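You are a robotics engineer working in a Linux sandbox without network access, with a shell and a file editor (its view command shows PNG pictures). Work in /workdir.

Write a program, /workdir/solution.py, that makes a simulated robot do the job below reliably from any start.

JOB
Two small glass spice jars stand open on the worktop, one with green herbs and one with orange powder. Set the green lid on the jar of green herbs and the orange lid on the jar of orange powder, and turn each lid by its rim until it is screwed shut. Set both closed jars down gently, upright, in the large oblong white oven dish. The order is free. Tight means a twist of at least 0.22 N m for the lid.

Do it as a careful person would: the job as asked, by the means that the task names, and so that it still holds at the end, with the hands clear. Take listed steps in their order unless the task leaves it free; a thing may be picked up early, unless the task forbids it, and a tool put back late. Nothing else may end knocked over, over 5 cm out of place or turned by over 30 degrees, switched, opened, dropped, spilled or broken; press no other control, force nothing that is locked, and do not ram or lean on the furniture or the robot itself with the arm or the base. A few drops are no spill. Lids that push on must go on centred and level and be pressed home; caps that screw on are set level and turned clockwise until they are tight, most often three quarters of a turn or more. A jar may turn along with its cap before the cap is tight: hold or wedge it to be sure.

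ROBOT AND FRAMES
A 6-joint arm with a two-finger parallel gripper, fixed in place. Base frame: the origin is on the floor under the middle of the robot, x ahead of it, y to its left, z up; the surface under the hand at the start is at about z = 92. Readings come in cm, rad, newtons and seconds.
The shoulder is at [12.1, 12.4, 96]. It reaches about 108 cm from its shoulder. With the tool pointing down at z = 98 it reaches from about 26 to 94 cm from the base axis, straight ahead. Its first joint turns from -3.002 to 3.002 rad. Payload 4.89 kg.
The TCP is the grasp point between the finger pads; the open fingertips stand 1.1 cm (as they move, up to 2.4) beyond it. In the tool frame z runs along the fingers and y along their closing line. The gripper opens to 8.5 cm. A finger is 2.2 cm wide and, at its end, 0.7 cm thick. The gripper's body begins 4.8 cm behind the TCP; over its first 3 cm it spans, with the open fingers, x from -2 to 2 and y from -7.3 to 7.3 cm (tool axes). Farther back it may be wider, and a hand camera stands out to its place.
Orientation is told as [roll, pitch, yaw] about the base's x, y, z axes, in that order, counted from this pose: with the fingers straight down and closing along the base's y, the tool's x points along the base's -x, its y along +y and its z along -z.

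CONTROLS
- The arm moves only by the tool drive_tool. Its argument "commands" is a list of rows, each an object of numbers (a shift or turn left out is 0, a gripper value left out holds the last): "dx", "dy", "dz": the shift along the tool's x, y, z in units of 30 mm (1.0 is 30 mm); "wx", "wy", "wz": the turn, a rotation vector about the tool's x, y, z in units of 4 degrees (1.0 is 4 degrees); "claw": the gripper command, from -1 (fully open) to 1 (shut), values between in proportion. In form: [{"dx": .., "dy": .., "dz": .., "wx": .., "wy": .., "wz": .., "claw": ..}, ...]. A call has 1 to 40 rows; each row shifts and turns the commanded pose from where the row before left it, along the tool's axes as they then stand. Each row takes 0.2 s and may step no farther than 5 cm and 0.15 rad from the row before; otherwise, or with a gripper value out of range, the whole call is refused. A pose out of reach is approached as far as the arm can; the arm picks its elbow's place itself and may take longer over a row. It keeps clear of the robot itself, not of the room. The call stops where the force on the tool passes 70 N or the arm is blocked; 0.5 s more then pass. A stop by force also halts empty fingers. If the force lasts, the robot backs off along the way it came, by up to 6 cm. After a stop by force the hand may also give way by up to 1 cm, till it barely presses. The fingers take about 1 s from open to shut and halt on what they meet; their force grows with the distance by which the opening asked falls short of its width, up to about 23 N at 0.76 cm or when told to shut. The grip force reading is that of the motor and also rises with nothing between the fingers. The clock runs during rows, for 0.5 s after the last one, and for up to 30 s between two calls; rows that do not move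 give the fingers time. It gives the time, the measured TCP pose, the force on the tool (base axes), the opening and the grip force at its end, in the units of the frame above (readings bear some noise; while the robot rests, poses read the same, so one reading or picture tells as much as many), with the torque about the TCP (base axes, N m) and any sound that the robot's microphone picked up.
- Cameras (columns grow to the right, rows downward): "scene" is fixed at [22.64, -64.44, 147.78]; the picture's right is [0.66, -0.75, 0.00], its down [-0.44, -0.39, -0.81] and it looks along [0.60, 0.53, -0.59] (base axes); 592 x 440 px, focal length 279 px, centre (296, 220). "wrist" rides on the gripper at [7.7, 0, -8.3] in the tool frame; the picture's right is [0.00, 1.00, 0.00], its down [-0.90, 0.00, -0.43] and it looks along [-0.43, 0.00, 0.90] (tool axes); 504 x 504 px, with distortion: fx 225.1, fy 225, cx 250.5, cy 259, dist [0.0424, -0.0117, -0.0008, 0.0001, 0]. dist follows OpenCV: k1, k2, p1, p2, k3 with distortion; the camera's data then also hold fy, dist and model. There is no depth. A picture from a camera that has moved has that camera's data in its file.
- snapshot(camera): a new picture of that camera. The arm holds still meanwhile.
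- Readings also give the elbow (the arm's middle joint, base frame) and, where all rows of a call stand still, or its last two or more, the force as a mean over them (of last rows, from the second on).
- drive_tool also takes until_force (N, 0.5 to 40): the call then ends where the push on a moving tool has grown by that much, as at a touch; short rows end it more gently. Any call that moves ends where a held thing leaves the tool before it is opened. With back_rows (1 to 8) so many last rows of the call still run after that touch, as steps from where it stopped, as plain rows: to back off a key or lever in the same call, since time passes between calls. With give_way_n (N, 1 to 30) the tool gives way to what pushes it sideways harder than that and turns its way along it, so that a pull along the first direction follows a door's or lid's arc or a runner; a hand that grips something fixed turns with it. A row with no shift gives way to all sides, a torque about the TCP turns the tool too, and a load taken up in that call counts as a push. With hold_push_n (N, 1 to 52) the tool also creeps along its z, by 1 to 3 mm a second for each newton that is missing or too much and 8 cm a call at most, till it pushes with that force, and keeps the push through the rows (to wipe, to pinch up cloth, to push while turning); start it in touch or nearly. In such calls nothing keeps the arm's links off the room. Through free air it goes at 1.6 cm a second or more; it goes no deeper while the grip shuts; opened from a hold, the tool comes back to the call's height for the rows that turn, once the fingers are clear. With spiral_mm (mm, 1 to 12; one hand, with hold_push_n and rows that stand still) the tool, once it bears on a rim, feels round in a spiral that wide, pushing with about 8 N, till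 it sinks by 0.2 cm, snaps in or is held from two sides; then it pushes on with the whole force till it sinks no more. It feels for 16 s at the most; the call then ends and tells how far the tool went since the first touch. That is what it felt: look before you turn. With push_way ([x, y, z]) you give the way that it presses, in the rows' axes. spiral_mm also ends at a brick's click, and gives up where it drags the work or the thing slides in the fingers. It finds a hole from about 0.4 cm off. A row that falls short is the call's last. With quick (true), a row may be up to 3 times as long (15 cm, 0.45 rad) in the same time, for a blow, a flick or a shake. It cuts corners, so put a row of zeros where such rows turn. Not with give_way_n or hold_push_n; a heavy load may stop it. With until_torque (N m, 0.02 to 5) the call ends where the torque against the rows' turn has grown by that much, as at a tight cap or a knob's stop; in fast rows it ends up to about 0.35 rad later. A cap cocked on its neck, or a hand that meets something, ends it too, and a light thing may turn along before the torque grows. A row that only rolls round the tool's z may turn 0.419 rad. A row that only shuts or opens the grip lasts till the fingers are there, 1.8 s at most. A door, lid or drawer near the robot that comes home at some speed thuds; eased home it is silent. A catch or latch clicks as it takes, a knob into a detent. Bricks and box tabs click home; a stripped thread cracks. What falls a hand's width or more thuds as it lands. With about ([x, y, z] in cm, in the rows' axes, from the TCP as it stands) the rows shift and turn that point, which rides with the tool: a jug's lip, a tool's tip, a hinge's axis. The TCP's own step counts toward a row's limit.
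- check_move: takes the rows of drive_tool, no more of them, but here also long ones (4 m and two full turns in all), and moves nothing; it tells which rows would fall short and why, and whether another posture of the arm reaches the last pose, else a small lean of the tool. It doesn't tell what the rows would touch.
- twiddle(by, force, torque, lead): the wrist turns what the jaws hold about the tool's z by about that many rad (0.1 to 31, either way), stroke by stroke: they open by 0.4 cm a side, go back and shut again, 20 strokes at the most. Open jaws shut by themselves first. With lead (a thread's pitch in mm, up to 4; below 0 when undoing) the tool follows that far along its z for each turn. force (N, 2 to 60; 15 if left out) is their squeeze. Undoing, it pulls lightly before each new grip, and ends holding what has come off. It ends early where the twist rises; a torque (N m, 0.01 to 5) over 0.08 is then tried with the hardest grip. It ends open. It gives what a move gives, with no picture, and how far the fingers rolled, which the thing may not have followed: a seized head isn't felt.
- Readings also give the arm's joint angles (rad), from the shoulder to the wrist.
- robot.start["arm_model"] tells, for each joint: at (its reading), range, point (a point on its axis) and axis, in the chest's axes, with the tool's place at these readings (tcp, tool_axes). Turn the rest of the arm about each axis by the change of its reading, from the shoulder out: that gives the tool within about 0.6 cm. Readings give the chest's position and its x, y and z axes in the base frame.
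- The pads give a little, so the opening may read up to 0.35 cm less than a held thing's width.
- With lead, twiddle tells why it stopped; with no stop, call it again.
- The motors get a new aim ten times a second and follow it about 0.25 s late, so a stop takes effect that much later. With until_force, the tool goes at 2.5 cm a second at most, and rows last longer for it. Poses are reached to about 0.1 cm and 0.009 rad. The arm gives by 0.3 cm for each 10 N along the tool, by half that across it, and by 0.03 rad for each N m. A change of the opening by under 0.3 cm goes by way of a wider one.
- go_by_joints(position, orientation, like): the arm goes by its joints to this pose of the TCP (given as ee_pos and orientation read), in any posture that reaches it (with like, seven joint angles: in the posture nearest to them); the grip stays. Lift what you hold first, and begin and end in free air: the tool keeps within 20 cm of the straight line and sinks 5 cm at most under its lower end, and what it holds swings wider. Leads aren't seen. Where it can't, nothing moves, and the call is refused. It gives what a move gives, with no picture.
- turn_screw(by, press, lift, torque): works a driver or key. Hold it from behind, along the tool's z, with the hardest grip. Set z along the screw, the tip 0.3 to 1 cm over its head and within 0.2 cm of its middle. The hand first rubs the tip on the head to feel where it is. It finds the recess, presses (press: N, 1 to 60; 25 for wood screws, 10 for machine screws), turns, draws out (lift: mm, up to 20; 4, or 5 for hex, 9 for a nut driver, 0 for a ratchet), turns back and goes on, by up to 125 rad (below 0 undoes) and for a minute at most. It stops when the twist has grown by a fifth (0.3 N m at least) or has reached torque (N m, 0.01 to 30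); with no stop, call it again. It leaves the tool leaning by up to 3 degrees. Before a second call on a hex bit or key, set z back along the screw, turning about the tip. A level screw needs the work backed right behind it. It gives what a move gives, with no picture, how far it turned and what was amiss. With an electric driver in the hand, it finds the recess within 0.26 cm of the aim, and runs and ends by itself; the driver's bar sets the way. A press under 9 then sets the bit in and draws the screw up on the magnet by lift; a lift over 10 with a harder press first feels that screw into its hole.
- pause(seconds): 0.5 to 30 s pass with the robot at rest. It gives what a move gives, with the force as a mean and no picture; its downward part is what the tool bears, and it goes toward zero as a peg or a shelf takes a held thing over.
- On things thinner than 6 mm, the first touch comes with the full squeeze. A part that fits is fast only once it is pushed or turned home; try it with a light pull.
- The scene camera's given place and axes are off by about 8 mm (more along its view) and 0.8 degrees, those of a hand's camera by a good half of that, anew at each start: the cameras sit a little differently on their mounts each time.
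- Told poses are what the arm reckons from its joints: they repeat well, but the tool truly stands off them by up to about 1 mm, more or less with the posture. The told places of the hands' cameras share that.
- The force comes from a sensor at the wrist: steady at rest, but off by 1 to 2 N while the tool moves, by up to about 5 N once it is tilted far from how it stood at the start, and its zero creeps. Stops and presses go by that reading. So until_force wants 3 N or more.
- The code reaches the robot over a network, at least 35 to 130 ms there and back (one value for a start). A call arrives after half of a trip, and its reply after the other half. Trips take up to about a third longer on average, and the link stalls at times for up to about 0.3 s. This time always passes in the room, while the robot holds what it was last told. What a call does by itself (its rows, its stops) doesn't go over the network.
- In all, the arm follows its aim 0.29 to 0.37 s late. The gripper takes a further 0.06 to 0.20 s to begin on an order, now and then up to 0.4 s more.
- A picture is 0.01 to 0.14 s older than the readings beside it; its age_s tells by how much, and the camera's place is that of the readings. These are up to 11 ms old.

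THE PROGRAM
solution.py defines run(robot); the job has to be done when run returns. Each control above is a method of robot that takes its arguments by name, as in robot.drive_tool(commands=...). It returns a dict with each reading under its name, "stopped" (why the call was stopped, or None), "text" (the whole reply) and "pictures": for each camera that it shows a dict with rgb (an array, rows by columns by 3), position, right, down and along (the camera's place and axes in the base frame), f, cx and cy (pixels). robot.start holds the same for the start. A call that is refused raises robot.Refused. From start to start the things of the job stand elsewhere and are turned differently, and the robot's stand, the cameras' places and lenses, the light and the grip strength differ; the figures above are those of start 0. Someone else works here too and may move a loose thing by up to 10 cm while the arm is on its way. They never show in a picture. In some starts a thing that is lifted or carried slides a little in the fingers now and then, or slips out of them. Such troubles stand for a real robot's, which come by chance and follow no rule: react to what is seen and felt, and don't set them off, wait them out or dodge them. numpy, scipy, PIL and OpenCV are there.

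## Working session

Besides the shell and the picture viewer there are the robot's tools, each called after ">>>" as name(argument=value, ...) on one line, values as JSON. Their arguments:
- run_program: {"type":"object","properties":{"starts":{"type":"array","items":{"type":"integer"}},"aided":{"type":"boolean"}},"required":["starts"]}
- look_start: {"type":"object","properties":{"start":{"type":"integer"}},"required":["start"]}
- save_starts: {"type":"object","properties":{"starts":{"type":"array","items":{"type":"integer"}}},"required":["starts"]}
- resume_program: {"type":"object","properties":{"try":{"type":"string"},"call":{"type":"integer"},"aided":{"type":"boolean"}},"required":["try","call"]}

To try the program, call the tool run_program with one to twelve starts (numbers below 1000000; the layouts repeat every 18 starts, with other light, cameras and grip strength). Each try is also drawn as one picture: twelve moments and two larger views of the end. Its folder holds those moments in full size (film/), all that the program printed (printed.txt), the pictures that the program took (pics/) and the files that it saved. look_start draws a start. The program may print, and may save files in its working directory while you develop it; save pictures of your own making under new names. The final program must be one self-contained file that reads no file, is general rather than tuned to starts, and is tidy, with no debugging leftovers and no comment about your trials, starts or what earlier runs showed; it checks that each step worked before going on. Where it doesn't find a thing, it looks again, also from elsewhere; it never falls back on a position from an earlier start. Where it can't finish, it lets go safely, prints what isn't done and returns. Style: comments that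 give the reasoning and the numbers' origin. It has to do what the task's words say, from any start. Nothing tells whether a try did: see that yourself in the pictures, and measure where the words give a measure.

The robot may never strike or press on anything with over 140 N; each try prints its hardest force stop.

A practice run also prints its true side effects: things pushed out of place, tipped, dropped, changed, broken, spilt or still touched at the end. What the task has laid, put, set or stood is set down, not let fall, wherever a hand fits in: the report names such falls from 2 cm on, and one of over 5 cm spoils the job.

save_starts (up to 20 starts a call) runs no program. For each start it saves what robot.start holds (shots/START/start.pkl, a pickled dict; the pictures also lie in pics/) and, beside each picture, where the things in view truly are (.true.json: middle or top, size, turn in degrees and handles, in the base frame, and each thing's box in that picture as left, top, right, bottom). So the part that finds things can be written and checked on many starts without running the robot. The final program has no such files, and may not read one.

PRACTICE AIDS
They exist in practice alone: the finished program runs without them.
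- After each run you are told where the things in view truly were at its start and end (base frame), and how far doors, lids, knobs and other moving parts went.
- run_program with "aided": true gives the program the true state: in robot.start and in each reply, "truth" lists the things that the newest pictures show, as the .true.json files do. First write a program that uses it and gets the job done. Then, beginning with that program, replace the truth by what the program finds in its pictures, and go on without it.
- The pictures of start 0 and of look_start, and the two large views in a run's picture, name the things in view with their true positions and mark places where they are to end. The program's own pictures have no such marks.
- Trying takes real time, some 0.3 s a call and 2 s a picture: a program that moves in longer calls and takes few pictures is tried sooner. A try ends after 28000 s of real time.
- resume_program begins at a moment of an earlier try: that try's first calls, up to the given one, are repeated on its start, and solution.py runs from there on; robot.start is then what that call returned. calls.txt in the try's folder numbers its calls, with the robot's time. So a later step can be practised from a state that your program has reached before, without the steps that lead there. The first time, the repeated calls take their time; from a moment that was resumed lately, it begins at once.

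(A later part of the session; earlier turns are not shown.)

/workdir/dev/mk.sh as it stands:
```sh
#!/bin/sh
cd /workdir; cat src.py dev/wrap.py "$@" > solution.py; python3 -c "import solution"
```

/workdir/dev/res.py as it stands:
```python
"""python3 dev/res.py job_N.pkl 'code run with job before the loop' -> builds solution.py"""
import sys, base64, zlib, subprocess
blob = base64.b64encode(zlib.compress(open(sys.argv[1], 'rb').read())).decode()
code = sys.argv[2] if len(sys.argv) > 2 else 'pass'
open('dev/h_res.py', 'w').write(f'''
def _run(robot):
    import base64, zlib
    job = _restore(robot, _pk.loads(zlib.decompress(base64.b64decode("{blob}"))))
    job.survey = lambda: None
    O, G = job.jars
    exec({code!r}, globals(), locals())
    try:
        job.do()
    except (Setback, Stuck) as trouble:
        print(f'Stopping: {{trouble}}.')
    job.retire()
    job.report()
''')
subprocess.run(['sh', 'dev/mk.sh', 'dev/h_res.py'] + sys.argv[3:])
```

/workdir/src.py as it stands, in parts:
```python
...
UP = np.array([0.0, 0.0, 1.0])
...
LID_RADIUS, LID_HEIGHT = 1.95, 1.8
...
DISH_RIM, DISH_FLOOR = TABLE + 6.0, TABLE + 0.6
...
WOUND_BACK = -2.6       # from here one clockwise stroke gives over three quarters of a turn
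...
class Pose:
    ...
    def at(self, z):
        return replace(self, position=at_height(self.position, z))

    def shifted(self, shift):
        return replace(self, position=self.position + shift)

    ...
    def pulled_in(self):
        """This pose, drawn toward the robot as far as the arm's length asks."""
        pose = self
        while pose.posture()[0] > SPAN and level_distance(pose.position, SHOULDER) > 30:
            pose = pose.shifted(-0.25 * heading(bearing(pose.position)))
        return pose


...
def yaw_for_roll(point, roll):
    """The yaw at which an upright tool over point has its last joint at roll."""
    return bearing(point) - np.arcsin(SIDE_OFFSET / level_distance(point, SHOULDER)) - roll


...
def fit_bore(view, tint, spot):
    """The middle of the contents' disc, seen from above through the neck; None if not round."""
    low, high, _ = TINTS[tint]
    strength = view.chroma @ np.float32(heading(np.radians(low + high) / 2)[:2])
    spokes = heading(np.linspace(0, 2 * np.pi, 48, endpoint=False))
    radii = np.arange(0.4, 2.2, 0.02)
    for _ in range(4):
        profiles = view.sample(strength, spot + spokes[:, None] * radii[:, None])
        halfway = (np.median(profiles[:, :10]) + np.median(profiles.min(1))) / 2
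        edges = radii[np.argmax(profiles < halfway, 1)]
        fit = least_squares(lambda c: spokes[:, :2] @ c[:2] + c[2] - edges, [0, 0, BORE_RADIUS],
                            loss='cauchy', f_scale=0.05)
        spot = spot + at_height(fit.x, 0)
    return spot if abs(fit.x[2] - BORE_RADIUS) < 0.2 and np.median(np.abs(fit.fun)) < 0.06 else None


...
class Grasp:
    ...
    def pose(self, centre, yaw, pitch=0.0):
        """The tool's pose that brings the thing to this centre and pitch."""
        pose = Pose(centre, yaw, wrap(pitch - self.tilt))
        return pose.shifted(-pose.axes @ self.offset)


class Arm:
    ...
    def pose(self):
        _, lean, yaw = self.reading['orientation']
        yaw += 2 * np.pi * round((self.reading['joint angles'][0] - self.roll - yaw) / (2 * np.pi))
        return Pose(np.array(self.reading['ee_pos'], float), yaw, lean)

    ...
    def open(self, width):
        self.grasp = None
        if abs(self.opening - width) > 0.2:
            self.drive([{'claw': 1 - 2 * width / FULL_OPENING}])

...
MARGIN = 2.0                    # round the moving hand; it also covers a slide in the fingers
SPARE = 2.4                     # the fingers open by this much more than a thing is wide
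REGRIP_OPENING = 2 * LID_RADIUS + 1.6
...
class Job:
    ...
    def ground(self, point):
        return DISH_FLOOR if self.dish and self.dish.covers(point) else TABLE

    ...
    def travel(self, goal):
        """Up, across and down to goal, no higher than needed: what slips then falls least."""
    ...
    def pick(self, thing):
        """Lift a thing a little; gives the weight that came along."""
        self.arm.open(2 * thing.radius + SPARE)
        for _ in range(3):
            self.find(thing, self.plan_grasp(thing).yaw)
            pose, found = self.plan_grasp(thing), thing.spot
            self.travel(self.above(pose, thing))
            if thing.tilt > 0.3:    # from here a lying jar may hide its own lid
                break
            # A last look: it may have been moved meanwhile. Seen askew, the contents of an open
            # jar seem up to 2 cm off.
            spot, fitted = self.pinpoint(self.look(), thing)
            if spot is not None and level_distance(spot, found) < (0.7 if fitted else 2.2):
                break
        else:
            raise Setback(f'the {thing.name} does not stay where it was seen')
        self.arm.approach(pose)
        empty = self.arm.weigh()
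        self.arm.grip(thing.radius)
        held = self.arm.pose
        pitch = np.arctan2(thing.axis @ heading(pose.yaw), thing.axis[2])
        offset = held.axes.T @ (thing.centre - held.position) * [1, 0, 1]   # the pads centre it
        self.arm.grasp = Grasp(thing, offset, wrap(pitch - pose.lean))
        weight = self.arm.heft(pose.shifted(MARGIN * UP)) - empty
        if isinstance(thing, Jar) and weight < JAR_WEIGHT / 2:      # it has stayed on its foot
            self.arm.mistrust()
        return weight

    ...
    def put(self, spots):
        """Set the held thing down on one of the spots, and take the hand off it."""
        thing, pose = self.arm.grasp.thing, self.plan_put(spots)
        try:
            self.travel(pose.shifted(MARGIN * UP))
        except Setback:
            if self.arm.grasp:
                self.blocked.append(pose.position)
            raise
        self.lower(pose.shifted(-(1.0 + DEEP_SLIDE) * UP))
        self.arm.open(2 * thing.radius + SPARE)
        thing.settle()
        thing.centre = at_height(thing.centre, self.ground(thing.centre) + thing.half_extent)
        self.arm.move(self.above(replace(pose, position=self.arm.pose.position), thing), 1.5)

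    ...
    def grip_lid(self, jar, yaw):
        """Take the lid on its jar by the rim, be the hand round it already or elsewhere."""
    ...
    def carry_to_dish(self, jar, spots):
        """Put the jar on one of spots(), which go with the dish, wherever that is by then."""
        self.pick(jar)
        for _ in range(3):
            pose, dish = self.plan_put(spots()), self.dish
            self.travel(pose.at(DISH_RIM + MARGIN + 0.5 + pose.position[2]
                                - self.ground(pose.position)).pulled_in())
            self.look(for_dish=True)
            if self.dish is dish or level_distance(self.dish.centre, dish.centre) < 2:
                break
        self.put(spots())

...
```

```bash
cd /workdir; grep "STATE\|> cap" runs/042_start47/log.txt | cut -c1-80; r=$(ls -d runs/*_start40 | tail -1); grep -A12 INJECT $r/log.txt | grep -v "fit_lid\|weigh" | cut -c1-170 | tail -28
```

```text
 STATE 22
 > cap <jar of orange powder [59.25 -9.39 97.  ] ax[0. 0. 1.]>
 STATE 72
 STATE 96
 > cap <jar of green herbs [ 83.95 -18.02  97.  ] ax[0. 0. 1.]>
 STATE 188
 STATE 211
 STATE 220
  #62 1 t 233.9 67.06 -5.13 101.73 o -0.002 -0.003 0.679 F 0.2 -0.4 0.5 M 0.05 0.03 0.01 op 6.73 0.0 j6 -0.983  s 67.1 -5.1 97.0 62.0 0 l 67.1 -5.1 101.5 110.0 0
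--
   INJECT 2.0
   #95 1 t 281.2 70.34 -18.48 101.37 o 0.002 -0.007 0.718 F 0.4 -0.6 -1.3 M 0.1 0.06 -0.02 op 4.29 32.1 j6 -1.201  s 70.5 -18.3 97.5 -140.0 1
   #96 2 t 282.4 70.3 -18.38 100.88 o 0.004 0.002 0.726 F 0.8 -0.4 -0.7 M 0.04 0.11 0.01 op 4.29 32.1 j6 -1.206  s 70.4 -18.2 97.0 -140.0 1
    #97 4 t 283.9 70.3 -18.38 100.89 o 0.004 0.002 0.726 F 0.6 -0.7 -0.7 M 0.09 0.08 0.01 op 4.29 32.8 j6 -1.206  s 70.4 -18.2 97.0 -140.0 1
  < pick 1.31
  > put a16
   = plan_put a16 -> P([ 75.01 -17.99  98.87] y0.76 l0.00)
   #98 2 t 285.4 75.05 -17.99 100.96 o -0.002 0.004 0.754 F 0.0 -0.6 -1.0 M 0.08 -0.02 0.02 op 4.29 32.3 j6 -1.197  s 75.1 -17.9 97.1 -138.0 0
   #99 40 until_f=4.00 t 286.7 75.02 -17.99 100.86 o -0.003 0.004 0.754 F 0.0 -0.6 0.8 M 0.1 -0.01 0.02 op 4.29 32.3 j6 -1.197 STOP4: force on tool c s 75.1 -17.9 97.0 -1
   #100 40 until_f=4.00 t 288.0 75.02 -17.99 100.86 o -0.003 0.004 0.754 F 0.3 -0.7 1.1 M 0.07 -0.02 0.0 op 4.29 32.3 j6 -1.197 STOP4: force on tool c s 75.1 -17.9 97.0 -
   #101 1 t 289.4 75.02 -17.99 100.86 o -0.003 0.004 0.754 F 0.7 -0.4 0.1 M 0.07 0.1 0.01 op 6.73 0.1 j6 -1.197  s 75.1 -17.8 97.0 -138.0 0
   #102 4 t 290.9 75.02 -17.99 105.45 o 0.003 0.0 0.754 F 0.2 -0.1 0.2 M 0.01 0.03 0.01 op 6.73 0.1 j6 -1.199  s 75.1 -17.8 97.0 -138.0 0
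--
   INJECT 2.7
   #115 1 t 307.8 74.98 -17.83 101.72 o -0.002 0.0 0.761 F 2.3 -1.0 5.6 M 0.04 0.0 -0.01 op 3.92 32.9 j6 -1.203  s 75.0 -17.8 97.0 -138.0 1
 PRINT   setback the jar of green herbs has slid in the fingers
 STATE 115
 #116 1 t 308.8 74.96 -17.82 103.34 o 0.004 0.002 0.761 F 0.3 -0.2 -0.3 M 0.07 0.03 -0.02 op 3.37 0.9 j6 -1.203  s 74.8 -17.8 97.5 -146.0 1
 > put a16
  = plan_put a16 -> P([ 75.01 -17.99 102.95] y0.76 l0.00)
  #117 1 t 310.1 74.93 -17.81 105.03 o 0.004 0.002 0.761 F 0.7 -0.5 -1.5 M 0.09 0.11 0.0 op 3.29 32.7 j6 -1.203  s 74.9 -17.8 98.6 -147.0 0
  #118 1 t 311.0 75.05 -17.99 104.96 o -0.005 0.004 0.752 F 0.4 -0.2 -1.2 M 0.03 0.06 0.01 op 3.29 33.6 j6 -1.194  s 75.0 -18.1 98.6 -147.0 0
  #119 40 until_f=4.00 t 314.3 75.02 -18.06 103.38 o -0.005 0.004 0.752 F -0.1 -0.4 0.6 M 0.07 -0.05 0.03 op 3.29 32.4 j6 -1.196 STOP13: force on tool  s 75.0 -18.1 97.0 
  #120 37 until_f=4.00 t 315.5 75.03 -18.1 103.38 o 0.002 0.002 0.752 F 1.1 -0.6 1.0 M -0.03 -0.01 0.0 op 3.29 32.8 j6 -1.197 STOP3: force on tool c s 75.0 -18.1 97.0 -14
  #121 1 t 317.1 74.98 -18.01 103.37 o 0.002 0.002 0.752 F 0.8 -0.9 0.6 M 0.13 0.11 0.01 op 6.73 0.1 j6 -1.197  s 75.0 -18.1 97.0 -147.0 0
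  #122 2 t 318.2 75.0 -18.01 105.44 o 0.0 0.002 0.761 F -0.2 -0.5 0.5 M 0.08 -0.04 0.0 op 6.73 0.0 j6 -1.206  s 75.0 -18.1 97.0 -147.0 0
```

```bash
cd /workdir; python3 - <<'EOF'
s = open('src.py').read()
def rep(a, b):
    global s
    assert s.count(a) == 1, (s.count(a), a)
    s = s.replace(a, b)
rep('''SPARE = 2.4   ''', '''HOVER = MARGIN + 0.5            # under what is carried: more than a slide that goes unnoticed
SPARE = 2.4   ''')
rep('''            self.travel(pose.shifted(MARGIN * UP))
''', '''            self.travel(pose.shifted(HOVER * UP))
''')
rep('''            self.travel(pose.at(DISH_RIM + MARGIN + 0.5 + pose.position[2]
                                - self.ground(pose.position)).pulled_in())
''', '''            over_rim = DISH_RIM + HOVER - self.ground(pose.position)
            self.travel(pose.shifted(over_rim * UP).pulled_in())
''')
open('src.py', 'w').write(s)
EOF
python3 dev/res.py runs/042_start47/job_96.pkl "G.centre=np.array([84.34,-17.8,97.0]); G.count_lid(True); O.centre=np.array([71.8,-43.4,97.8])"
```

```text
(no output)
```

>>> resume_program(try="039_start47", call=123, aided=true)

```text
start 47: the program ran to its end; ended at 533 s after 201 calls; force stops 0; side effects: none; picture: runs/050_start47/film.png
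truly, at the start (base frame, cm): spice jar middle [84.4, -18.1, 97.0], turned -26.0 degrees; spice jar middle [59.4, -9.6, 97.0], turned 29.0 degrees; oven dish middle [67.2, -44.4, 95.0], turned -167.0 degrees; lid middle [68.6, 6.4, 92.9], turned -45.0 degrees
truly, at the end (base frame, cm): spice jar middle [62.0, -45.3, 97.6], turned 79.0 degrees; spice jar middle [71.8, -43.4, 97.6], turned 177.0 degrees; oven dish middle [67.2, -44.4, 95.0], turned -167.0 degrees; lid middle [71.8, -43.4, 102.1], turned 110.0 degrees; lid middle [62.0, -45.3, 102.1], turned 80.0 degrees; sweet pepper tuna can ring pull middle [84.5, -60.3, 100.4], turned to -0.0 degrees (shut 0.0, open 95.0); sweet pepper tuna can lid middle [85.4, -60.6, 100.2], turned -51.0 degrees; ring-pull sweet pepper tuna can middle [85.4, -60.6, 98.4], turned -51.0 degrees; ring-pull hot pepper tuna can middle [85.4, -60.7, 94.1], turned -47.0 degrees; unsalted corn tuna can lid middle [91.8, -64.8, 95.9], turned -49.0 degrees; measuring jug middle [98.4, -33.2, 98.3], turned -51.0 degrees; ring-pull unsalted corn tuna can middle [91.8, -64.8, 94.1], turned -49.0 degrees; grey bowl middle [101.3, -54.6, 94.8], turned -45.0 degrees
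truly, parts that move: sweet pepper tuna can ring pull turns from 0 (shut) to 95 (open) degrees: -0 at the start, -0 to -0 on the way, -0 at the end; unsalted corn tuna can ring pull turns from 0 (shut) to 95 (open) degrees: -0 at the start, -0 to -0 on the way, -0 at the end
Trying again: the green lid does not screw down.
[g 261 True G43]
Trying again: the jar of green herbs slipped out of the fingers.
The jar of orange powder is done.
The jar of green herbs is done.
```

```bash
cd /workdir; r=$(ls -d runs/*_start47 | tail -1); n=$(grep -n "PRINT" $r/log.txt | head -1 | cut -d: -f1); sed -n "$((n-2)),$((n+42))p" $r/log.txt | grep -v "fit_lid\|snap" | cut -c1-195
```

```text
  #28 4 hold_pu=20.00 t 248.7 84.33 -17.74 103.21 o -0.005 0.009 2.21 F -2.0 -0.7 17.8 M -0.03 0.1 0.02 op 4.17 42.8 j6 -2.601  s 84.7 -18.6 97.0 -35.0 0 l 84.6 -18.1 102.0 -170.0 28
  #29 22 hold_pu=20.00 until_t=0.10 t 250.0 84.36 -17.76 103.19 o -0.011 0.003 1.789 F 0.5 0.0 1.8 M 0.18 -0.02 -0.02 op 4.17 43.1 j6 -2.18 STOP3: torque grew by  s 84.4 -18.7 97.0 -58.0 0 l 84.5
 PRINT Trying again: the green lid does not screw down.
 STATE 29
 #30 1 t 251.3 84.42 -17.78 103.12 o -0.011 0.003 1.791 F 0.2 -0.2 0.3 M 0.05 0.05 -0.01 op 6.69 0.0 j6 -2.183  s 84.4 -18.7 97.0 -58.0 0 l 84.5 -18.3 102.1 167.0 25
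 #31 2 t 252.4 84.41 -17.78 107.21 o -0.005 0.009 1.793 F 0.0 -0.2 -0.5 M 0.05 0.03 -0.01 op 6.69 0.0 j6 -2.18  s 84.4 -18.7 97.0 -58.0 0 l 84.5 -18.3 102.1 167.0 25
 > cap <jar of green herbs [ 84.36 -17.76  97.  ] ax[0. 0. 1.]>
  > set_upright <jar of green herbs [ 84.36 -17.76  97.  ] ax[0. 0. 1.]>
  > set_upright <green lid [ 84.36 -17.76 101.8 ] ax[0. 0. 1.]>
  > pick <green lid [ 84.36 -17.76 101.8 ] ax[0. 0. 1.]>
   #32 1 t 253.9 84.4 -17.78 107.24 o 0.002 0.002 1.792 F 0.3 -0.2 0.0 M 0.04 0.07 0.0 op 6.27 0.1 j6 -2.182  s 84.4 -18.7 97.0 -58.0 0 l 84.5 -18.3 102.1 167.0 25
   = plan_grasp <green lid [ 84.36 -17.76 101.8 ] ax[0. 0. 1.]> -> P([ 84.36 -17.76 103.36] y1.81 l0.00)
   > find <green lid [ 84.36 -17.76 101.8 ] ax[0. 0. 1.]> 1.81
    #33 2 t 256.0 82.94 -10.68 107.2 o -0.003 0.007 1.808 F 0.0 -0.5 -0.1 M 0.06 0.04 -0.01 op 6.27 0.0 j6 -2.119 
    = pinpoint V2 <green lid [ 84.36 -17.76 101.8 ] ax[0. 0. 1.]> -> [[ 84.37 -18.3  101.8 ],True]
   = plan_grasp <green lid [ 84.37 -18.3  101.8 ] ax[0. 0. 1.]> -> P([ 84.37 -18.3  103.36] y1.60 l0.00)
   #35 2 t 258.3 84.35 -18.2 107.17 o 0.002 0.002 1.604 F 0.0 0.0 -0.3 M 0.0 0.02 0.0 op 6.27 0.0 j6 -2.0  s 84.4 -18.7 97.0 -58.0 0 l 84.5 -18.3 102.1 167.0 25
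   #36 3 until_f=6.00 t 259.6 84.42 -18.24 106.15 o 0.002 0.002 1.604 F -0.1 0.0 0.2 M -0.02 -0.01 -0.01 op 6.27 0.1 j6 -2.0  s 84.4 -18.7 97.0 -58.0 0 l 84.5 -18.3 102.1 167.0 25
   = pinpoint V3 <green lid [ 84.37 -18.3  101.8 ] ax[0. 0. 1.]> -> [[ 84.42 -18.11 101.8 ],True]
   #38 6 until_f=6.00 t 261.8 84.37 -18.32 103.35 o -0.003 -0.005 1.604 F 0.4 -0.1 0.1 M 0.0 0.06 0.0 op 6.27 0.0 j6 -2.004  s 84.4 -18.7 97.0 -58.0 0 l 84.5 -18.3 102.1 167.0 25
    #39 4 t 263.3 84.32 -18.37 103.31 o -0.003 -0.005 1.604 F 0.1 -0.1 -0.3 M 0.01 0.04 -0.01 op 6.27 0.0 j6 -2.004  s 84.4 -18.7 97.0 -58.0 0 l 84.5 -18.3 102.1 167.0 25
   = weigh  -> -0.00
   #40 1 t 265.4 84.34 -18.34 103.37 o -0.005 -0.007 1.604 F 0.8 0.1 0.8 M 0.09 0.04 -0.01 op 4.0 42.4 j6 -2.005  s 84.3 -18.7 97.0 -59.0 1 l 84.3 -18.3 102.1 167.0 25
   #41 3 t 266.7 84.35 -18.36 105.91 o 0.0 0.0 1.604 F 0.1 -0.4 -0.3 M 0.04 0.05 -0.02 op 4.0 42.5 j6 -2.002  s 84.3 -19.1 97.0 -59.0 0 l 84.3 -18.3 104.7 167.0 25
   #42 2 t 267.8 84.37 -18.28 105.31 o 0.0 -0.002 1.604 F 0.1 -0.3 -0.1 M 0.04 0.04 0.01 op 4.0 42.2 j6 -2.002  s 84.3 -19.1 97.0 -59.0 0 l 84.4 -18.3 104.1 167.0 25
    #43 4 t 269.3 84.38 -18.28 105.33 o 0.0 0.0 1.604 F 0.4 -0.1 0.0 M 0.02 0.07 0.01 op 4.0 42.0 j6 -2.002  s 84.3 -19.1 97.0 -59.0 0 l 84.4 -18.3 104.1 167.0 25
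   = weigh  -> -0.24
  < pick -0.24
  > put a16
   = plan_put a16 -> P([ 75.   -12.02  94.47] y1.64 l0.00)
   #44 1 t 270.6 84.3 -18.24 107.29 o 0.0 -0.002 1.604 F -0.2 -0.5 -0.5 M 0.09 -0.02 0.0 op 4.0 42.7 j6 -2.002  s 84.3 -19.1 97.0 -59.0 0 l 84.3 -18.2 106.0 167.0 25
   #45 5 t 272.3 75.06 -12.04 107.38 o 0.004 0.007 1.639 F 0.5 -0.6 -0.1 M 0.09 0.1 0.01 op 4.0 42.9 j6 -2.0  l 75.0 -12.0 106.1 169.0 26
   #46 21 until_f=6.00 t 277.2 75.09 -12.01 96.93 o -0.002 -0.002 1.639 F 0.0 -0.1 0.5 M 0.03 0.03 0.0 op 4.0 42.9 j6 -2.004  l 75.1 -12.0 95.7 169.0 25
   #47 40 until_f=4.00 t 281.0 75.06 -12.01 94.87 o -0.002 -0.002 1.639 F 0.1 -0.5 0.6 M 0.06 0.04 0.02 op 4.0 42.3 j6 -2.004 STOP16: force on tool  l 75.1 -12.0 93.6 169.0 25
   #48 37 until_f=4.00 t 282.3 75.06 -12.01 94.87 o -0.002 -0.002 1.639 F 0.3 -0.7 0.4 M 0.08 0.02 -0.01 op 4.0 42.8 j6 -2.004 STOP3: force on tool c l 75.1 -12.0 93.6 169.0 25
   #49 1 t 283.8 75.07 -12.01 94.87 o 0.005 -0.007 1.639 F 0.4 -0.2 0.2 M 0.03 0.08 0.0 op 6.36 0.0 j6 -2.004  l 75.2 -11.9 92.9 172.0 0
   #50 2 t 284.9 75.08 -11.99 97.23 o -0.002 -0.002 1.639 F 0.3 -0.2 -0.3 M 0.01 0.07 -0.02 op 6.36 0.1 j6 -2.004  l 75.2 -11.9 92.9 172.0 0
  > pick <green lid [ 75.06 -11.98  92.9 ] ax[ 0. -0.  1.]>
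   = plan_grasp <green lid [ 75.06 -11.98  92.9 ] ax[ 0. -0.  1.]> -> P([ 75.06 -11.98  94.46] y1.64 l0.00)
   > find <green lid [ 75.06 -11.98  92.9 ] ax[ 0. -0.  1.]> 1.64
    #51 3 t 286.3 74.99 -11.96 107.22 o -0.002 -0.002 1.639 F 0.0 -0.3 -0.3 M 0.04 0.04 -0.01 op 6.36 0.1 j6 -2.004  l 75.2 -11.9 92.9 172.0 0
```

```bash
cd /workdir; grep -h "hold_pu=20.00 t" runs/03[5-9]*/log.txt runs/042*/log.txt | grep -o "op [0-9.]* [0-9]*" | awk '{print $2}' | sort | uniq -c; python3 - <<'EOF'
s = open('src.py').read()
def rep(a, b):
    global s
    assert s.count(a) == 1, (s.count(a), a)
    s = s.replace(a, b)
rep('''        for _ in range(4):
            self.grip_lid(jar, yaw_for_roll(jar.centre, WOUND_BACK))
            roll = self.arm.roll
''', '''        for _ in range(3):
            self.grip_lid(jar, yaw_for_roll(jar.centre, WOUND_BACK))
            if self.arm.opening > 2 * LID_RADIUS + 0.1:
                break
            roll = self.arm.roll
''')
open('src.py', 'w').write(s)
EOF
sh dev/mk.sh
```

```text
      8 3.84
      3 3.85
      3 3.87
      4 3.88
     15 3.89
      5 3.91
      1 3.92
      1 3.93
      1 4.03
      2 4.09
      1 4.12
```

>>> run_program(starts=[54,55,56,57,58,59,60,61,62], aided=true)

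```text
start 54: the program ran to its end; ended at 1033 s after 625 calls; force stops 0; side effects: none; picture: runs/051_start54/film.png
truly, at the start (base frame, cm): spice jar middle [81.4, -14.0, 97.0], turned -74.0 degrees; spice jar middle [75.0, -2.4, 97.0], turned -159.0 degrees; oven dish middle [64.4, -43.5, 95.0], turned 147.0 degrees; lid middle [75.7, 6.4, 92.9], turned -45.0 degrees
truly, at the end (base frame, cm): spice jar middle [67.8, -47.2, 97.6], turned 76.0 degrees; spice jar middle [59.2, -41.8, 97.6], turned -140.0 degrees; oven dish middle [63.4, -44.4, 95.0], turned 148.0 degrees; lid middle [59.2, -41.8, 102.1], turned 85.0 degrees; lid middle [67.8, -47.2, 102.1], turned 105.0 degrees; sweet pepper tuna can lid middle [92.4, -60.6, 100.2], turned -51.0 degrees; ring-pull sweet pepper tuna can middle [92.4, -60.6, 98.4], turned -51.0 degrees; ring-pull hot pepper tuna can middle [92.5, -60.7, 94.1], turned -47.0 degrees
truly, parts that move: sweet pepper tuna can ring pull turns from 0 (shut) to 95 (open) degrees: -0 at the start, -0 to -0 on the way, -0 at the end
Trying again: the orange lid does not screw down.
[o 254 False G20]
[o 255 True G19]
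Trying again: the jar of orange powder has slid in the fingers.
Trying again: the jar of orange powder slipped out of the fingers.
[g 257 False G20]
[g 258 True G20]
The jar of orange powder is done.
The jar of green herbs is done.

start 55: the program ran to its end; ended at 670 s after 385 calls; force stops 0; side effects: none; picture: runs/051_start55/film.png
truly, at the start (base frame, cm): spice jar middle [88.3, -22.8, 97.0], turned 125.0 degrees; spice jar middle [61.7, -10.9, 97.0], turned 20.0 degrees; oven dish middle [49.2, -27.5, 95.0], turned 156.0 degrees; lid middle [72.1, 2.9, 92.9], turned -45.0 degrees
truly, at the end (base frame, cm): spice jar middle [53.3, -30.3, 97.6], turned -20.0 degrees; spice jar middle [44.2, -26.4, 97.6], turned -92.0 degrees; oven dish middle [48.5, -28.2, 95.0], turned 157.0 degrees; lid middle [53.3, -30.3, 102.1], turned 165.0 degrees; lid middle [44.2, -26.4, 102.1], turned -146.0 degrees
truly, parts that move: sweet pepper tuna can ring pull turns from 0 (shut) to 95 (open) degrees: -0 at the start, -0 to -0 on the way, -0 at the end
[o 256 True G26]
[o 260 True G26]
[g 257 True G26]
[g 261 True G26]
The jar of orange powder is done.
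The jar of green herbs is done.

start 56: the program ran to its end; ended at 382 s after 217 calls; force stops 0; side effects: none; picture: runs/051_start56/film.png
truly, at the start (base frame, cm): spice jar middle [84.5, -17.0, 97.0], turned 89.0 degrees; spice jar middle [56.4, -5.4, 97.0], turned -127.0 degrees; oven dish middle [52.1, -35.4, 95.0], turned -93.0 degrees; lid middle [65.1, 9.9, 92.9], turned -45.0 degrees
truly, at the end (base frame, cm): spice jar middle [51.7, -40.3, 97.6], turned -168.0 degrees; spice jar middle [52.3, -30.4, 97.6], turned 0.0 degrees; oven dish middle [52.1, -35.4, 95.0], turned -93.0 degrees; lid middle [51.7, -40.3, 102.1], turned -130.0 degrees; lid middle [52.3, -30.4, 102.1], turned 88.0 degrees; sweet pepper tuna can lid middle [81.8, -57.1, 100.2], turned -51.0 degrees; ring-pull sweet pepper tuna can middle [81.8, -57.1, 98.4], turned -51.0 degrees; ring-pull hot pepper tuna can middle [81.8, -57.2, 94.1], turned -47.0 degrees
truly, parts that move: sweet pepper tuna can ring pull turns from 0 (shut) to 95 (open) degrees: -0 at the start, -0 to -0 on the way, -0 at the end; unsalted corn tuna can ring pull turns from 0 (shut) to 95 (open) degrees: -0 at the start, -0 to -0 on the way, -0 at the end; cutlery drawer slides from 0 (shut) to 400 (open) mm: 0 at the start, 0 to 0 on the way, 0 at the end; towel drawer slides from 0 (shut) to 400 (open) mm: 0 at the start, 0 to 0 on the way, 0 at the end
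[o 262 True G32]
[g 261 True G32]
Trying again: the jar of green herbs has slid in the fingers.
Trying again: the jar of green herbs slipped out of the fingers.
The jar of orange powder is done.
The jar of green herbs is done.

start 57: the program ran to its end; ended at 555 s after 320 calls; force stops 0; side effects: none; picture: runs/051_start57/film.png
truly, at the start (base frame, cm): spice jar middle [91.6, -24.2, 97.0], turned -151.0 degrees; spice jar middle [73.1, -18.5, 97.0], turned -172.0 degrees; oven dish middle [52.2, -51.0, 95.0], turned -1.0 degrees
truly, at the end (base frame, cm): spice jar middle [57.3, -51.5, 97.6], turned 86.0 degrees; spice jar middle [47.0, -51.5, 97.6], turned -57.0 degrees; oven dish middle [52.0, -51.6, 95.0], turned 0.0 degrees; lid middle [47.0, -51.5, 102.1], turned 83.0 degrees; lid middle [57.3, -51.5, 102.1], turned -54.0 degrees; sweet pepper tuna can lid middle [88.9, -64.2, 100.2], turned -51.0 degrees; ring-pull sweet pepper tuna can middle [88.9, -64.2, 98.4], turned -51.0 degrees
truly, parts that move: cutlery drawer slides from 0 (shut) to 400 (open) mm: 0 at the start, 0 to 0 on the way, 0 at the end; towel drawer slides from 0 (shut) to 400 (open) mm: 0 at the start, 0 to 0 on the way, 0 at the end
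[o 255 True G27]
[g 259 True G27]
[g 262 True G27]
Trying again: the jar of green herbs has slid in the fingers.
Trying again: the jar of green herbs has slid in the fingers.
The jar of orange powder is done.
The jar of green herbs is done.

start 58: the program ran to its end; ended at 338 s after 189 calls; force stops 0; side effects: none; picture: runs/051_start58/film.png
truly, at the start (base frame, cm): spice jar middle [70.4, -18.4, 97.0], turned -140.0 degrees; spice jar middle [68.2, -5.2, 97.0], turned -79.0 degrees; oven dish middle [55.4, -29.9, 95.0], turned -33.0 degrees
truly, at the end (base frame, cm): spice jar middle [59.7, -32.7, 97.6], turned -67.0 degrees; spice jar middle [51.1, -27.3, 97.6], turned 48.0 degrees; oven dish middle [55.4, -29.9, 95.0], turned -33.0 degrees; lid middle [51.1, -27.3, 102.1], turned 94.0 degrees; lid middle [59.7, -32.7, 102.1], turned -6.0 degrees; sweet pepper tuna can ring pull middle [81.0, -56.8, 100.4], turned to -0.0 degrees (shut 0.0, open 95.0); sweet pepper tuna can lid middle [81.8, -57.1, 100.2], turned -51.0 degrees; ring-pull sweet pepper tuna can middle [81.8, -57.1, 98.4], turned -51.0 degrees; measuring jug middle [94.9, -29.7, 98.3], turned -51.0 degrees
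truly, parts that move: sweet pepper tuna can ring pull turns from 0 (shut) to 95 (open) degrees: -0 at the start, -0 to -0 on the way, -0 at the end; unsalted corn tuna can ring pull turns from 0 (shut) to 95 (open) degrees: -0 at the start, -0 to -0 on the way, -0 at the end
[o 261 True G39]
[g 262 True G37]
The jar of orange powder is done.
The jar of green herbs is done.

start 59: the program ran to its end; ended at 380 s after 210 calls; force stops 0; side effects: none; picture: runs/051_start59/film.png
truly, at the start (base frame, cm): spice jar middle [78.8, -10.1, 97.0], turned -63.0 degrees; spice jar middle [71.1, -3.9, 97.0], turned 119.0 degrees; oven dish middle [50.7, -21.4, 95.0], turned -165.0 degrees; lid middle [72.1, 9.9, 92.9], turned -45.0 degrees
truly, at the end (base frame, cm): spice jar middle [45.9, -22.7, 97.6], turned 80.0 degrees; spice jar middle [55.6, -20.0, 97.6], turned -118.0 degrees; oven dish middle [50.7, -21.4, 95.0], turned -165.0 degrees; lid middle [55.6, -20.0, 102.1], turned 80.0 degrees; lid middle [45.9, -22.7, 102.1], turned -113.0 degrees
truly, parts that move: sweet pepper tuna can ring pull turns from 0 (shut) to 95 (open) degrees: -0 at the start, -0 to -0 on the way, -0 at the end
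[o 257 True G28]
[g 260 True G28]
The jar of orange powder is done.
The jar of green herbs is done.

start 60: the program ran to its end; ended at 320 s after 176 calls; force stops 0; side effects: none; picture: runs/051_start60/film.png
truly, at the start (base frame, cm): spice jar middle [82.6, -22.8, 97.0], turned -158.0 degrees; spice jar middle [80.5, -6.9, 97.0], turned 136.0 degrees; oven dish middle [43.0, -38.6, 95.0], turned -59.0 degrees
truly, at the end (base frame, cm): spice jar middle [45.5, -42.8, 97.6], turned -15.0 degrees; spice jar middle [40.4, -34.3, 97.6], turned -81.0 degrees; oven dish middle [43.0, -38.6, 95.0], turned -59.0 degrees; lid middle [40.4, -34.3, 102.1], turned 111.0 degrees; lid middle [45.5, -42.8, 102.1], turned 52.0 degrees
truly, parts that move: sweet pepper tuna can ring pull turns from 0 (shut) to 95 (open) degrees: -0 at the start, -0 to -0 on the way, -0 at the end; unsalted corn tuna can ring pull turns from 0 (shut) to 95 (open) degrees: -0 at the start, -0 to -0 on the way, -0 at the end
[o 262 True G32]
[g 262 True G33]
The jar of orange powder is done.
The jar of green herbs is done.

start 61: the program ran to its end; ended at 352 s after 190 calls; force stops 0; side effects: none; picture: runs/051_start61/film.png
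truly, at the start (base frame, cm): spice jar middle [86.8, -22.0, 97.0], turned 44.0 degrees; spice jar middle [77.6, -4.8, 97.0], turned 47.0 degrees; oven dish middle [55.9, -43.1, 95.0], turned -160.0 degrees; lid middle [68.6, 6.4, 92.9], turned -45.0 degrees
truly, at the end (base frame, cm): spice jar middle [51.3, -44.7, 97.6], turned 166.0 degrees; spice jar middle [60.6, -41.5, 97.6], turned -171.0 degrees; oven dish middle [55.9, -43.1, 95.0], turned -160.0 degrees; lid middle [51.3, -44.7, 102.1], turned 35.0 degrees; lid middle [60.6, -41.5, 102.1], turned 112.0 degrees; ring-pull sweet pepper tuna can middle [85.4, -60.6, 98.4], turned -51.0 degrees; ring-pull hot pepper tuna can middle [85.4, -60.7, 94.1], turned -47.0 degrees
truly, parts that move: sweet pepper tuna can ring pull turns from 0 (shut) to 95 (open) degrees: -0 at the start, -0 to -0 on the way, -0 at the end
[o 263 True G38]
[g 264 True G37]
The jar of orange powder is done.
The jar of green herbs is done.

start 62: the program ran to its end; ended at 580 s after 323 calls; force stops 0; side effects: none; picture: runs/051_start62/film.png
truly, at the start (base frame, cm): spice jar middle [70.4, -32.2, 97.0], turned 159.0 degrees; spice jar middle [73.5, -17.7, 97.0], turned -117.0 degrees; oven dish middle [38.3, -35.5, 95.0], turned 125.0 degrees
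truly, at the end (base frame, cm): spice jar middle [40.2, -40.2, 97.6], turned -115.0 degrees; spice jar middle [33.9, -32.1, 97.6], turned 120.0 degrees; oven dish middle [36.8, -36.0, 95.0], turned 126.0 degrees; lid middle [40.2, -40.2, 102.1], turned 29.0 degrees; lid middle [33.9, -32.1, 102.1], turned -155.0 degrees
truly, parts that move: sweet pepper tuna can ring pull turns from 0 (shut) to 95 (open) degrees: -0 at the start, -0 to -0 on the way, -0 at the end
[o 258 True G24]
[o 258 True G25]
[g 258 False G25]
[g 260 True G25]
The jar of orange powder is done.
The jar of green herbs is done.
```

```bash
cd /workdir; for s in 54 56 57; do echo == $s; grep -B4 "PRINT.*has slid" runs/051_start$s/log.txt | grep -v "fit_lid\|snap" | cut -c1-185; done; echo; n=$(grep -n "does not screw" runs/051_start54/log.txt | head -1 | cut -d: -f1); sed -n "$((n-24)),$((n))p" runs/051_start54/log.txt | cut -c1-215
```

```text
== 54
    #399 4 t 633.2 71.47 -33.11 99.13 o -0.004 -0.002 0.949 F -0.2 0.2 0.7 M -0.03 -0.02 0.01 op 6.66 0.0 j6 -1.6  s 71.6 -33.2 97.0 -152.0 0 l 71.6 -33.2 101.5 73.0 0
   = weigh  -> -0.80
   #400 1 t 635.5 71.48 -33.11 99.14 o -0.004 -0.002 0.949 F 0.1 0.4 0.7 M -0.06 0.02 0.01 op 4.28 19.8 j6 -1.6  s 71.5 -33.1 97.0 -151.0 0 l 71.5 -33.1 101.5 73.0 0
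   #401 3 t 637.6 71.51 -33.11 101.77 o -0.002 0.007 0.95 F -0.2 -0.2 2.5 M -0.03 -0.1 -0.01 op 3.84 19.7 j6 -1.599  s 71.6 -33.0 97.0 -145.0 0 l 71.6 -33.0 101.5 79.0 0
 PRINT Trying again: the jar of orange powder has slid in the fingers.
== 56
    #157 4 t 281.3 84.67 -17.52 99.13 o 0.0 0.0 0.014 F -0.5 -0.3 -0.3 M 0.04 -0.08 -0.01 op 6.67 0.0 j6 -0.4  s 84.7 -17.6 97.0 -153.0 0 l 84.7 -17.6 101.5 -115.0 0
   = weigh  -> 0.21
   #158 1 t 283.4 84.67 -17.53 99.14 o 0.0 0.0 0.014 F -0.8 -0.1 -0.1 M 0.01 -0.1 0.0 op 4.28 31.4 j6 -0.4  s 84.7 -17.5 97.0 -153.0 0 l 84.7 -17.5 101.5 -115.0 0
   #159 3 t 285.3 84.61 -17.61 101.76 o 0.0 -0.002 0.014 F 0.0 0.0 1.9 M 0.06 -0.03 0.01 op 3.88 31.7 j6 -0.401  s 84.7 -17.6 97.0 -159.0 0 l 84.7 -17.6 101.5 -120.0 0
 PRINT Trying again: the jar of green herbs has slid in the fingers.
== 57
   #263 3 t 457.0 52.56 -38.29 101.69 o -0.007 0.0 1.487 F -0.3 0.0 -1.5 M 0.07 -0.05 0.0 op 4.29 26.6 j6 -2.402  s 52.6 -38.5 99.5 116.0 1 l 52.5 -38.5 104.0 -24.0 1
   #264 2 t 458.1 52.59 -38.34 101.15 o 0.005 -0.005 1.487 F -0.1 3.0 0.0 M 0.04 -0.02 0.01 op 4.29 26.9 j6 -2.4  s 52.6 -38.5 99.0 116.0 0 l 52.6 -38.5 103.5 -24.0 0
    #265 4 t 459.7 52.59 -38.34 101.15 o 0.003 -0.005 1.487 F 0.0 3.2 0.0 M 0.05 -0.01 0.01 op 4.29 26.9 j6 -2.4  s 52.6 -38.5 99.0 116.0 0 l 52.6 -38.5 103.5 -24.0 0
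   = weigh  -> -0.08
 PRINT Trying again: the jar of green herbs has slid in the fingers.
--
    #281 4 t 489.1 53.96 -29.95 99.13 o -0.007 -0.002 1.402 F 0.0 -0.3 0.1 M 0.05 -0.01 0.01 op 6.73 0.1 j6 -2.201  s 54.0 -30.0 97.0 112.0 0 l 54.0 -30.0 101.5 -29.0 0
   = weigh  -> -0.35
   #282 1 t 491.3 53.97 -29.95 99.13 o -0.007 -0.002 1.402 F -0.1 -0.3 0.8 M 0.04 -0.04 0.02 op 4.29 26.3 j6 -2.201  s 54.0 -30.0 97.0 112.0 0 l 54.0 -30.0 101.5 -29.0 0
   #283 3 t 493.3 53.9 -29.98 101.74 o 0.002 0.002 1.41 F -0.8 -0.2 0.7 M 0.04 -0.04 -0.01 op 3.83 27.3 j6 -2.208  s 53.9 -30.0 97.0 113.0 0 l 53.9 -30.1 101.5 -27.0 0
 PRINT Trying again: the jar of green herbs has slid in the fingers.

   = weigh  -> 0.04
  #62 20 until_f=4.00 t 106.2 74.77 -2.12 104.48 o -0.003 0.0 2.375 F 0.2 0.5 0.9 M -0.08 0.03 0.01 op 3.84 19.7 j6 -2.604 STOP6: force on tool c s 75.0 -2.4 97.0 -159.0 0 l 74.7 -2.1 102.9 -146.0 0
  #63 17 until_f=4.00 t 107.5 74.77 -2.13 104.48 o -0.003 0.0 2.375 F 0.2 0.4 0.8 M -0.05 0.02 0.02 op 3.84 19.6 j6 -2.604 STOP3: force on tool c s 75.0 -2.4 97.0 -159.0 0 l 74.7 -2.1 102.9 -146.0 0
  #64 1 t 108.9 74.77 -2.14 104.48 o -0.003 0.0 2.375 F 0.1 0.4 -0.2 M -0.07 0.02 0.01 op 5.47 0.1 j6 -2.604  s 75.0 -2.4 97.0 -159.0 0 l 74.6 -1.9 102.3 -142.0 30
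 > run_down <jar of orange powder [74.76 -2.15 97.2 ] ax[0. 0. 1.]>
  > grip_lid <jar of orange powder [74.76 -2.15 97.2 ] ax[0. 0. 1.]> 2.37
   #65 1 t 109.8 74.74 -2.12 103.44 o 0.005 -0.003 2.376 F 0.3 0.1 0.4 M -0.04 0.03 0.02 op 5.47 0.1 j6 -2.602  s 75.0 -2.4 97.0 -159.0 0 l 74.6 -1.9 102.3 -142.0 30
   #66 1 t 111.9 74.74 -2.12 103.45 o 0.005 -0.003 2.376 F 0.1 0.1 0.9 M -0.03 0.01 0.03 op 3.91 19.3 j6 -2.602  s 75.0 -2.4 97.0 -159.0 0 l 74.6 -1.9 102.2 -142.0 30
  #67 4 hold_pu=20.00 t 113.5 74.8 -2.16 103.18 o 0.004 0.005 2.375 F -1.6 0.0 17.4 M -0.05 0.14 -0.01 op 3.88 19.2 j6 -2.601  s 75.0 -2.4 97.0 -158.0 0 l 74.6 -2.0 102.0 -142.0 31
  #68 22 hold_pu=20.00 until_t=0.12 t 114.5 74.81 -2.14 103.19 o 0.002 0.003 2.309 F -0.2 1.5 2.1 M 0.0 0.06 0.0 op 3.88 19.1 j6 -2.536 STOP2: torque grew by  s 75.0 -2.3 97.0 -161.0 1 l 74.6 -2.0 102.1 -145.0 30
  > grip_lid <jar of orange powder [74.81 -2.14 97.2 ] ax[0. 0. 1.]> 2.37
   #69 4 hold_pu=2.00 t 116.1 74.85 -2.12 103.26 o 0.004 0.007 2.318 F -0.1 1.1 3.2 M -0.09 0.02 0.01 op 3.88 18.1 j6 -2.543  s 75.0 -2.4 97.0 -161.0 0 l 74.7 -2.0 102.1 -145.0 31
   #70 1 t 117.4 74.83 -2.14 103.17 o 0.004 0.007 2.318 F 0.0 -0.1 0.0 M 0.0 -0.01 0.01 op 5.47 0.0 j6 -2.543  s 75.1 -2.3 97.0 -161.0 0 l 74.7 -1.9 102.1 -145.0 30
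   #71 1 t 118.4 74.84 -2.13 103.47 o 0.002 -0.002 2.372 F -0.2 0.6 -0.3 M -0.11 -0.01 0.0 op 5.47 0.1 j6 -2.599  s 75.1 -2.3 97.0 -161.0 0 l 74.7 -1.9 102.1 -145.0 30
   #72 1 t 120.5 74.84 -2.13 103.51 o 0.002 -0.002 2.372 F 0.0 0.6 0.8 M -0.07 -0.01 0.0 op 3.91 19.8 j6 -2.599  s 75.0 -2.4 97.0 -161.0 0 l 74.7 -2.0 102.2 -145.0 30
  #73 4 hold_pu=20.00 t 122.1 74.85 -2.17 103.35 o -0.002 0.005 2.372 F 0.0 2.0 19.1 M -0.1 0.06 -0.01 op 3.91 19.5 j6 -2.599  s 75.1 -2.4 97.0 -161.0 0 l 74.7 -2.0 102.0 -145.0 31
  #74 22 hold_pu=20.00 until_t=0.12 t 123.1 74.94 -2.19 103.33 o -0.003 0.002 2.286 F -0.3 0.6 1.9 M 0.07 -0.01 0.0 op 3.88 19.5 j6 -2.513 STOP3: torque grew by  s 75.1 -2.4 97.0 -166.0 1 l 74.8 -2.0 102.1 -149.0 30
  > grip_lid <jar of orange powder [74.94 -2.19 97.2 ] ax[0. 0. 1.]> 2.37
   #75 4 hold_pu=2.00 t 124.7 74.91 -2.21 103.4 o -0.004 0.003 2.293 F -0.6 0.9 2.7 M 0.0 -0.07 0.0 op 3.88 19.7 j6 -2.522  s 75.1 -2.4 97.0 -166.0 1 l 74.8 -2.0 102.1 -148.0 30
   #76 1 t 126.0 74.91 -2.21 103.32 o -0.004 0.003 2.293 F 0.2 0.1 -0.1 M -0.04 0.01 0.01 op 5.51 0.2 j6 -2.522  s 75.2 -2.4 97.0 -165.0 0 l 74.9 -2.0 102.2 -148.0 28
   #77 1 t 127.0 75.0 -2.14 103.41 o 0.005 0.002 2.375 F -0.4 -0.5 -0.2 M 0.04 -0.07 0.02 op 5.51 0.1 j6 -2.599  s 75.2 -2.4 97.0 -165.0 0 l 74.9 -2.0 102.2 -148.0 28
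   #78 1 t 129.1 74.99 -2.14 103.44 o 0.005 0.0 2.375 F -0.1 -0.1 0.2 M -0.01 -0.01 0.01 op 3.94 19.9 j6 -2.599  s 75.2 -2.4 97.0 -165.0 0 l 74.9 -2.0 102.2 -148.0 28
  #79 4 hold_pu=20.00 t 130.7 75.04 -2.19 103.19 o 0.003 0.007 2.377 F -1.7 -0.1 18.3 M -0.05 0.1 0.04 op 3.88 19.4 j6 -2.601  s 75.2 -2.4 97.0 -165.0 0 l 74.9 -2.1 102.0 -147.0 28
  #80 22 hold_pu=20.00 until_t=0.08 t 131.6 75.08 -2.18 103.21 o 0.0 0.002 2.354 F -0.2 1.1 2.2 M -0.02 0.04 -0.01 op 3.88 18.8 j6 -2.581 STOP2: torque grew by  s 75.2 -2.4 97.0 -167.0 0 l 74.9 -2.0 102.0 -149.0 27
 PRINT Trying again: the orange lid does not screw down.
```

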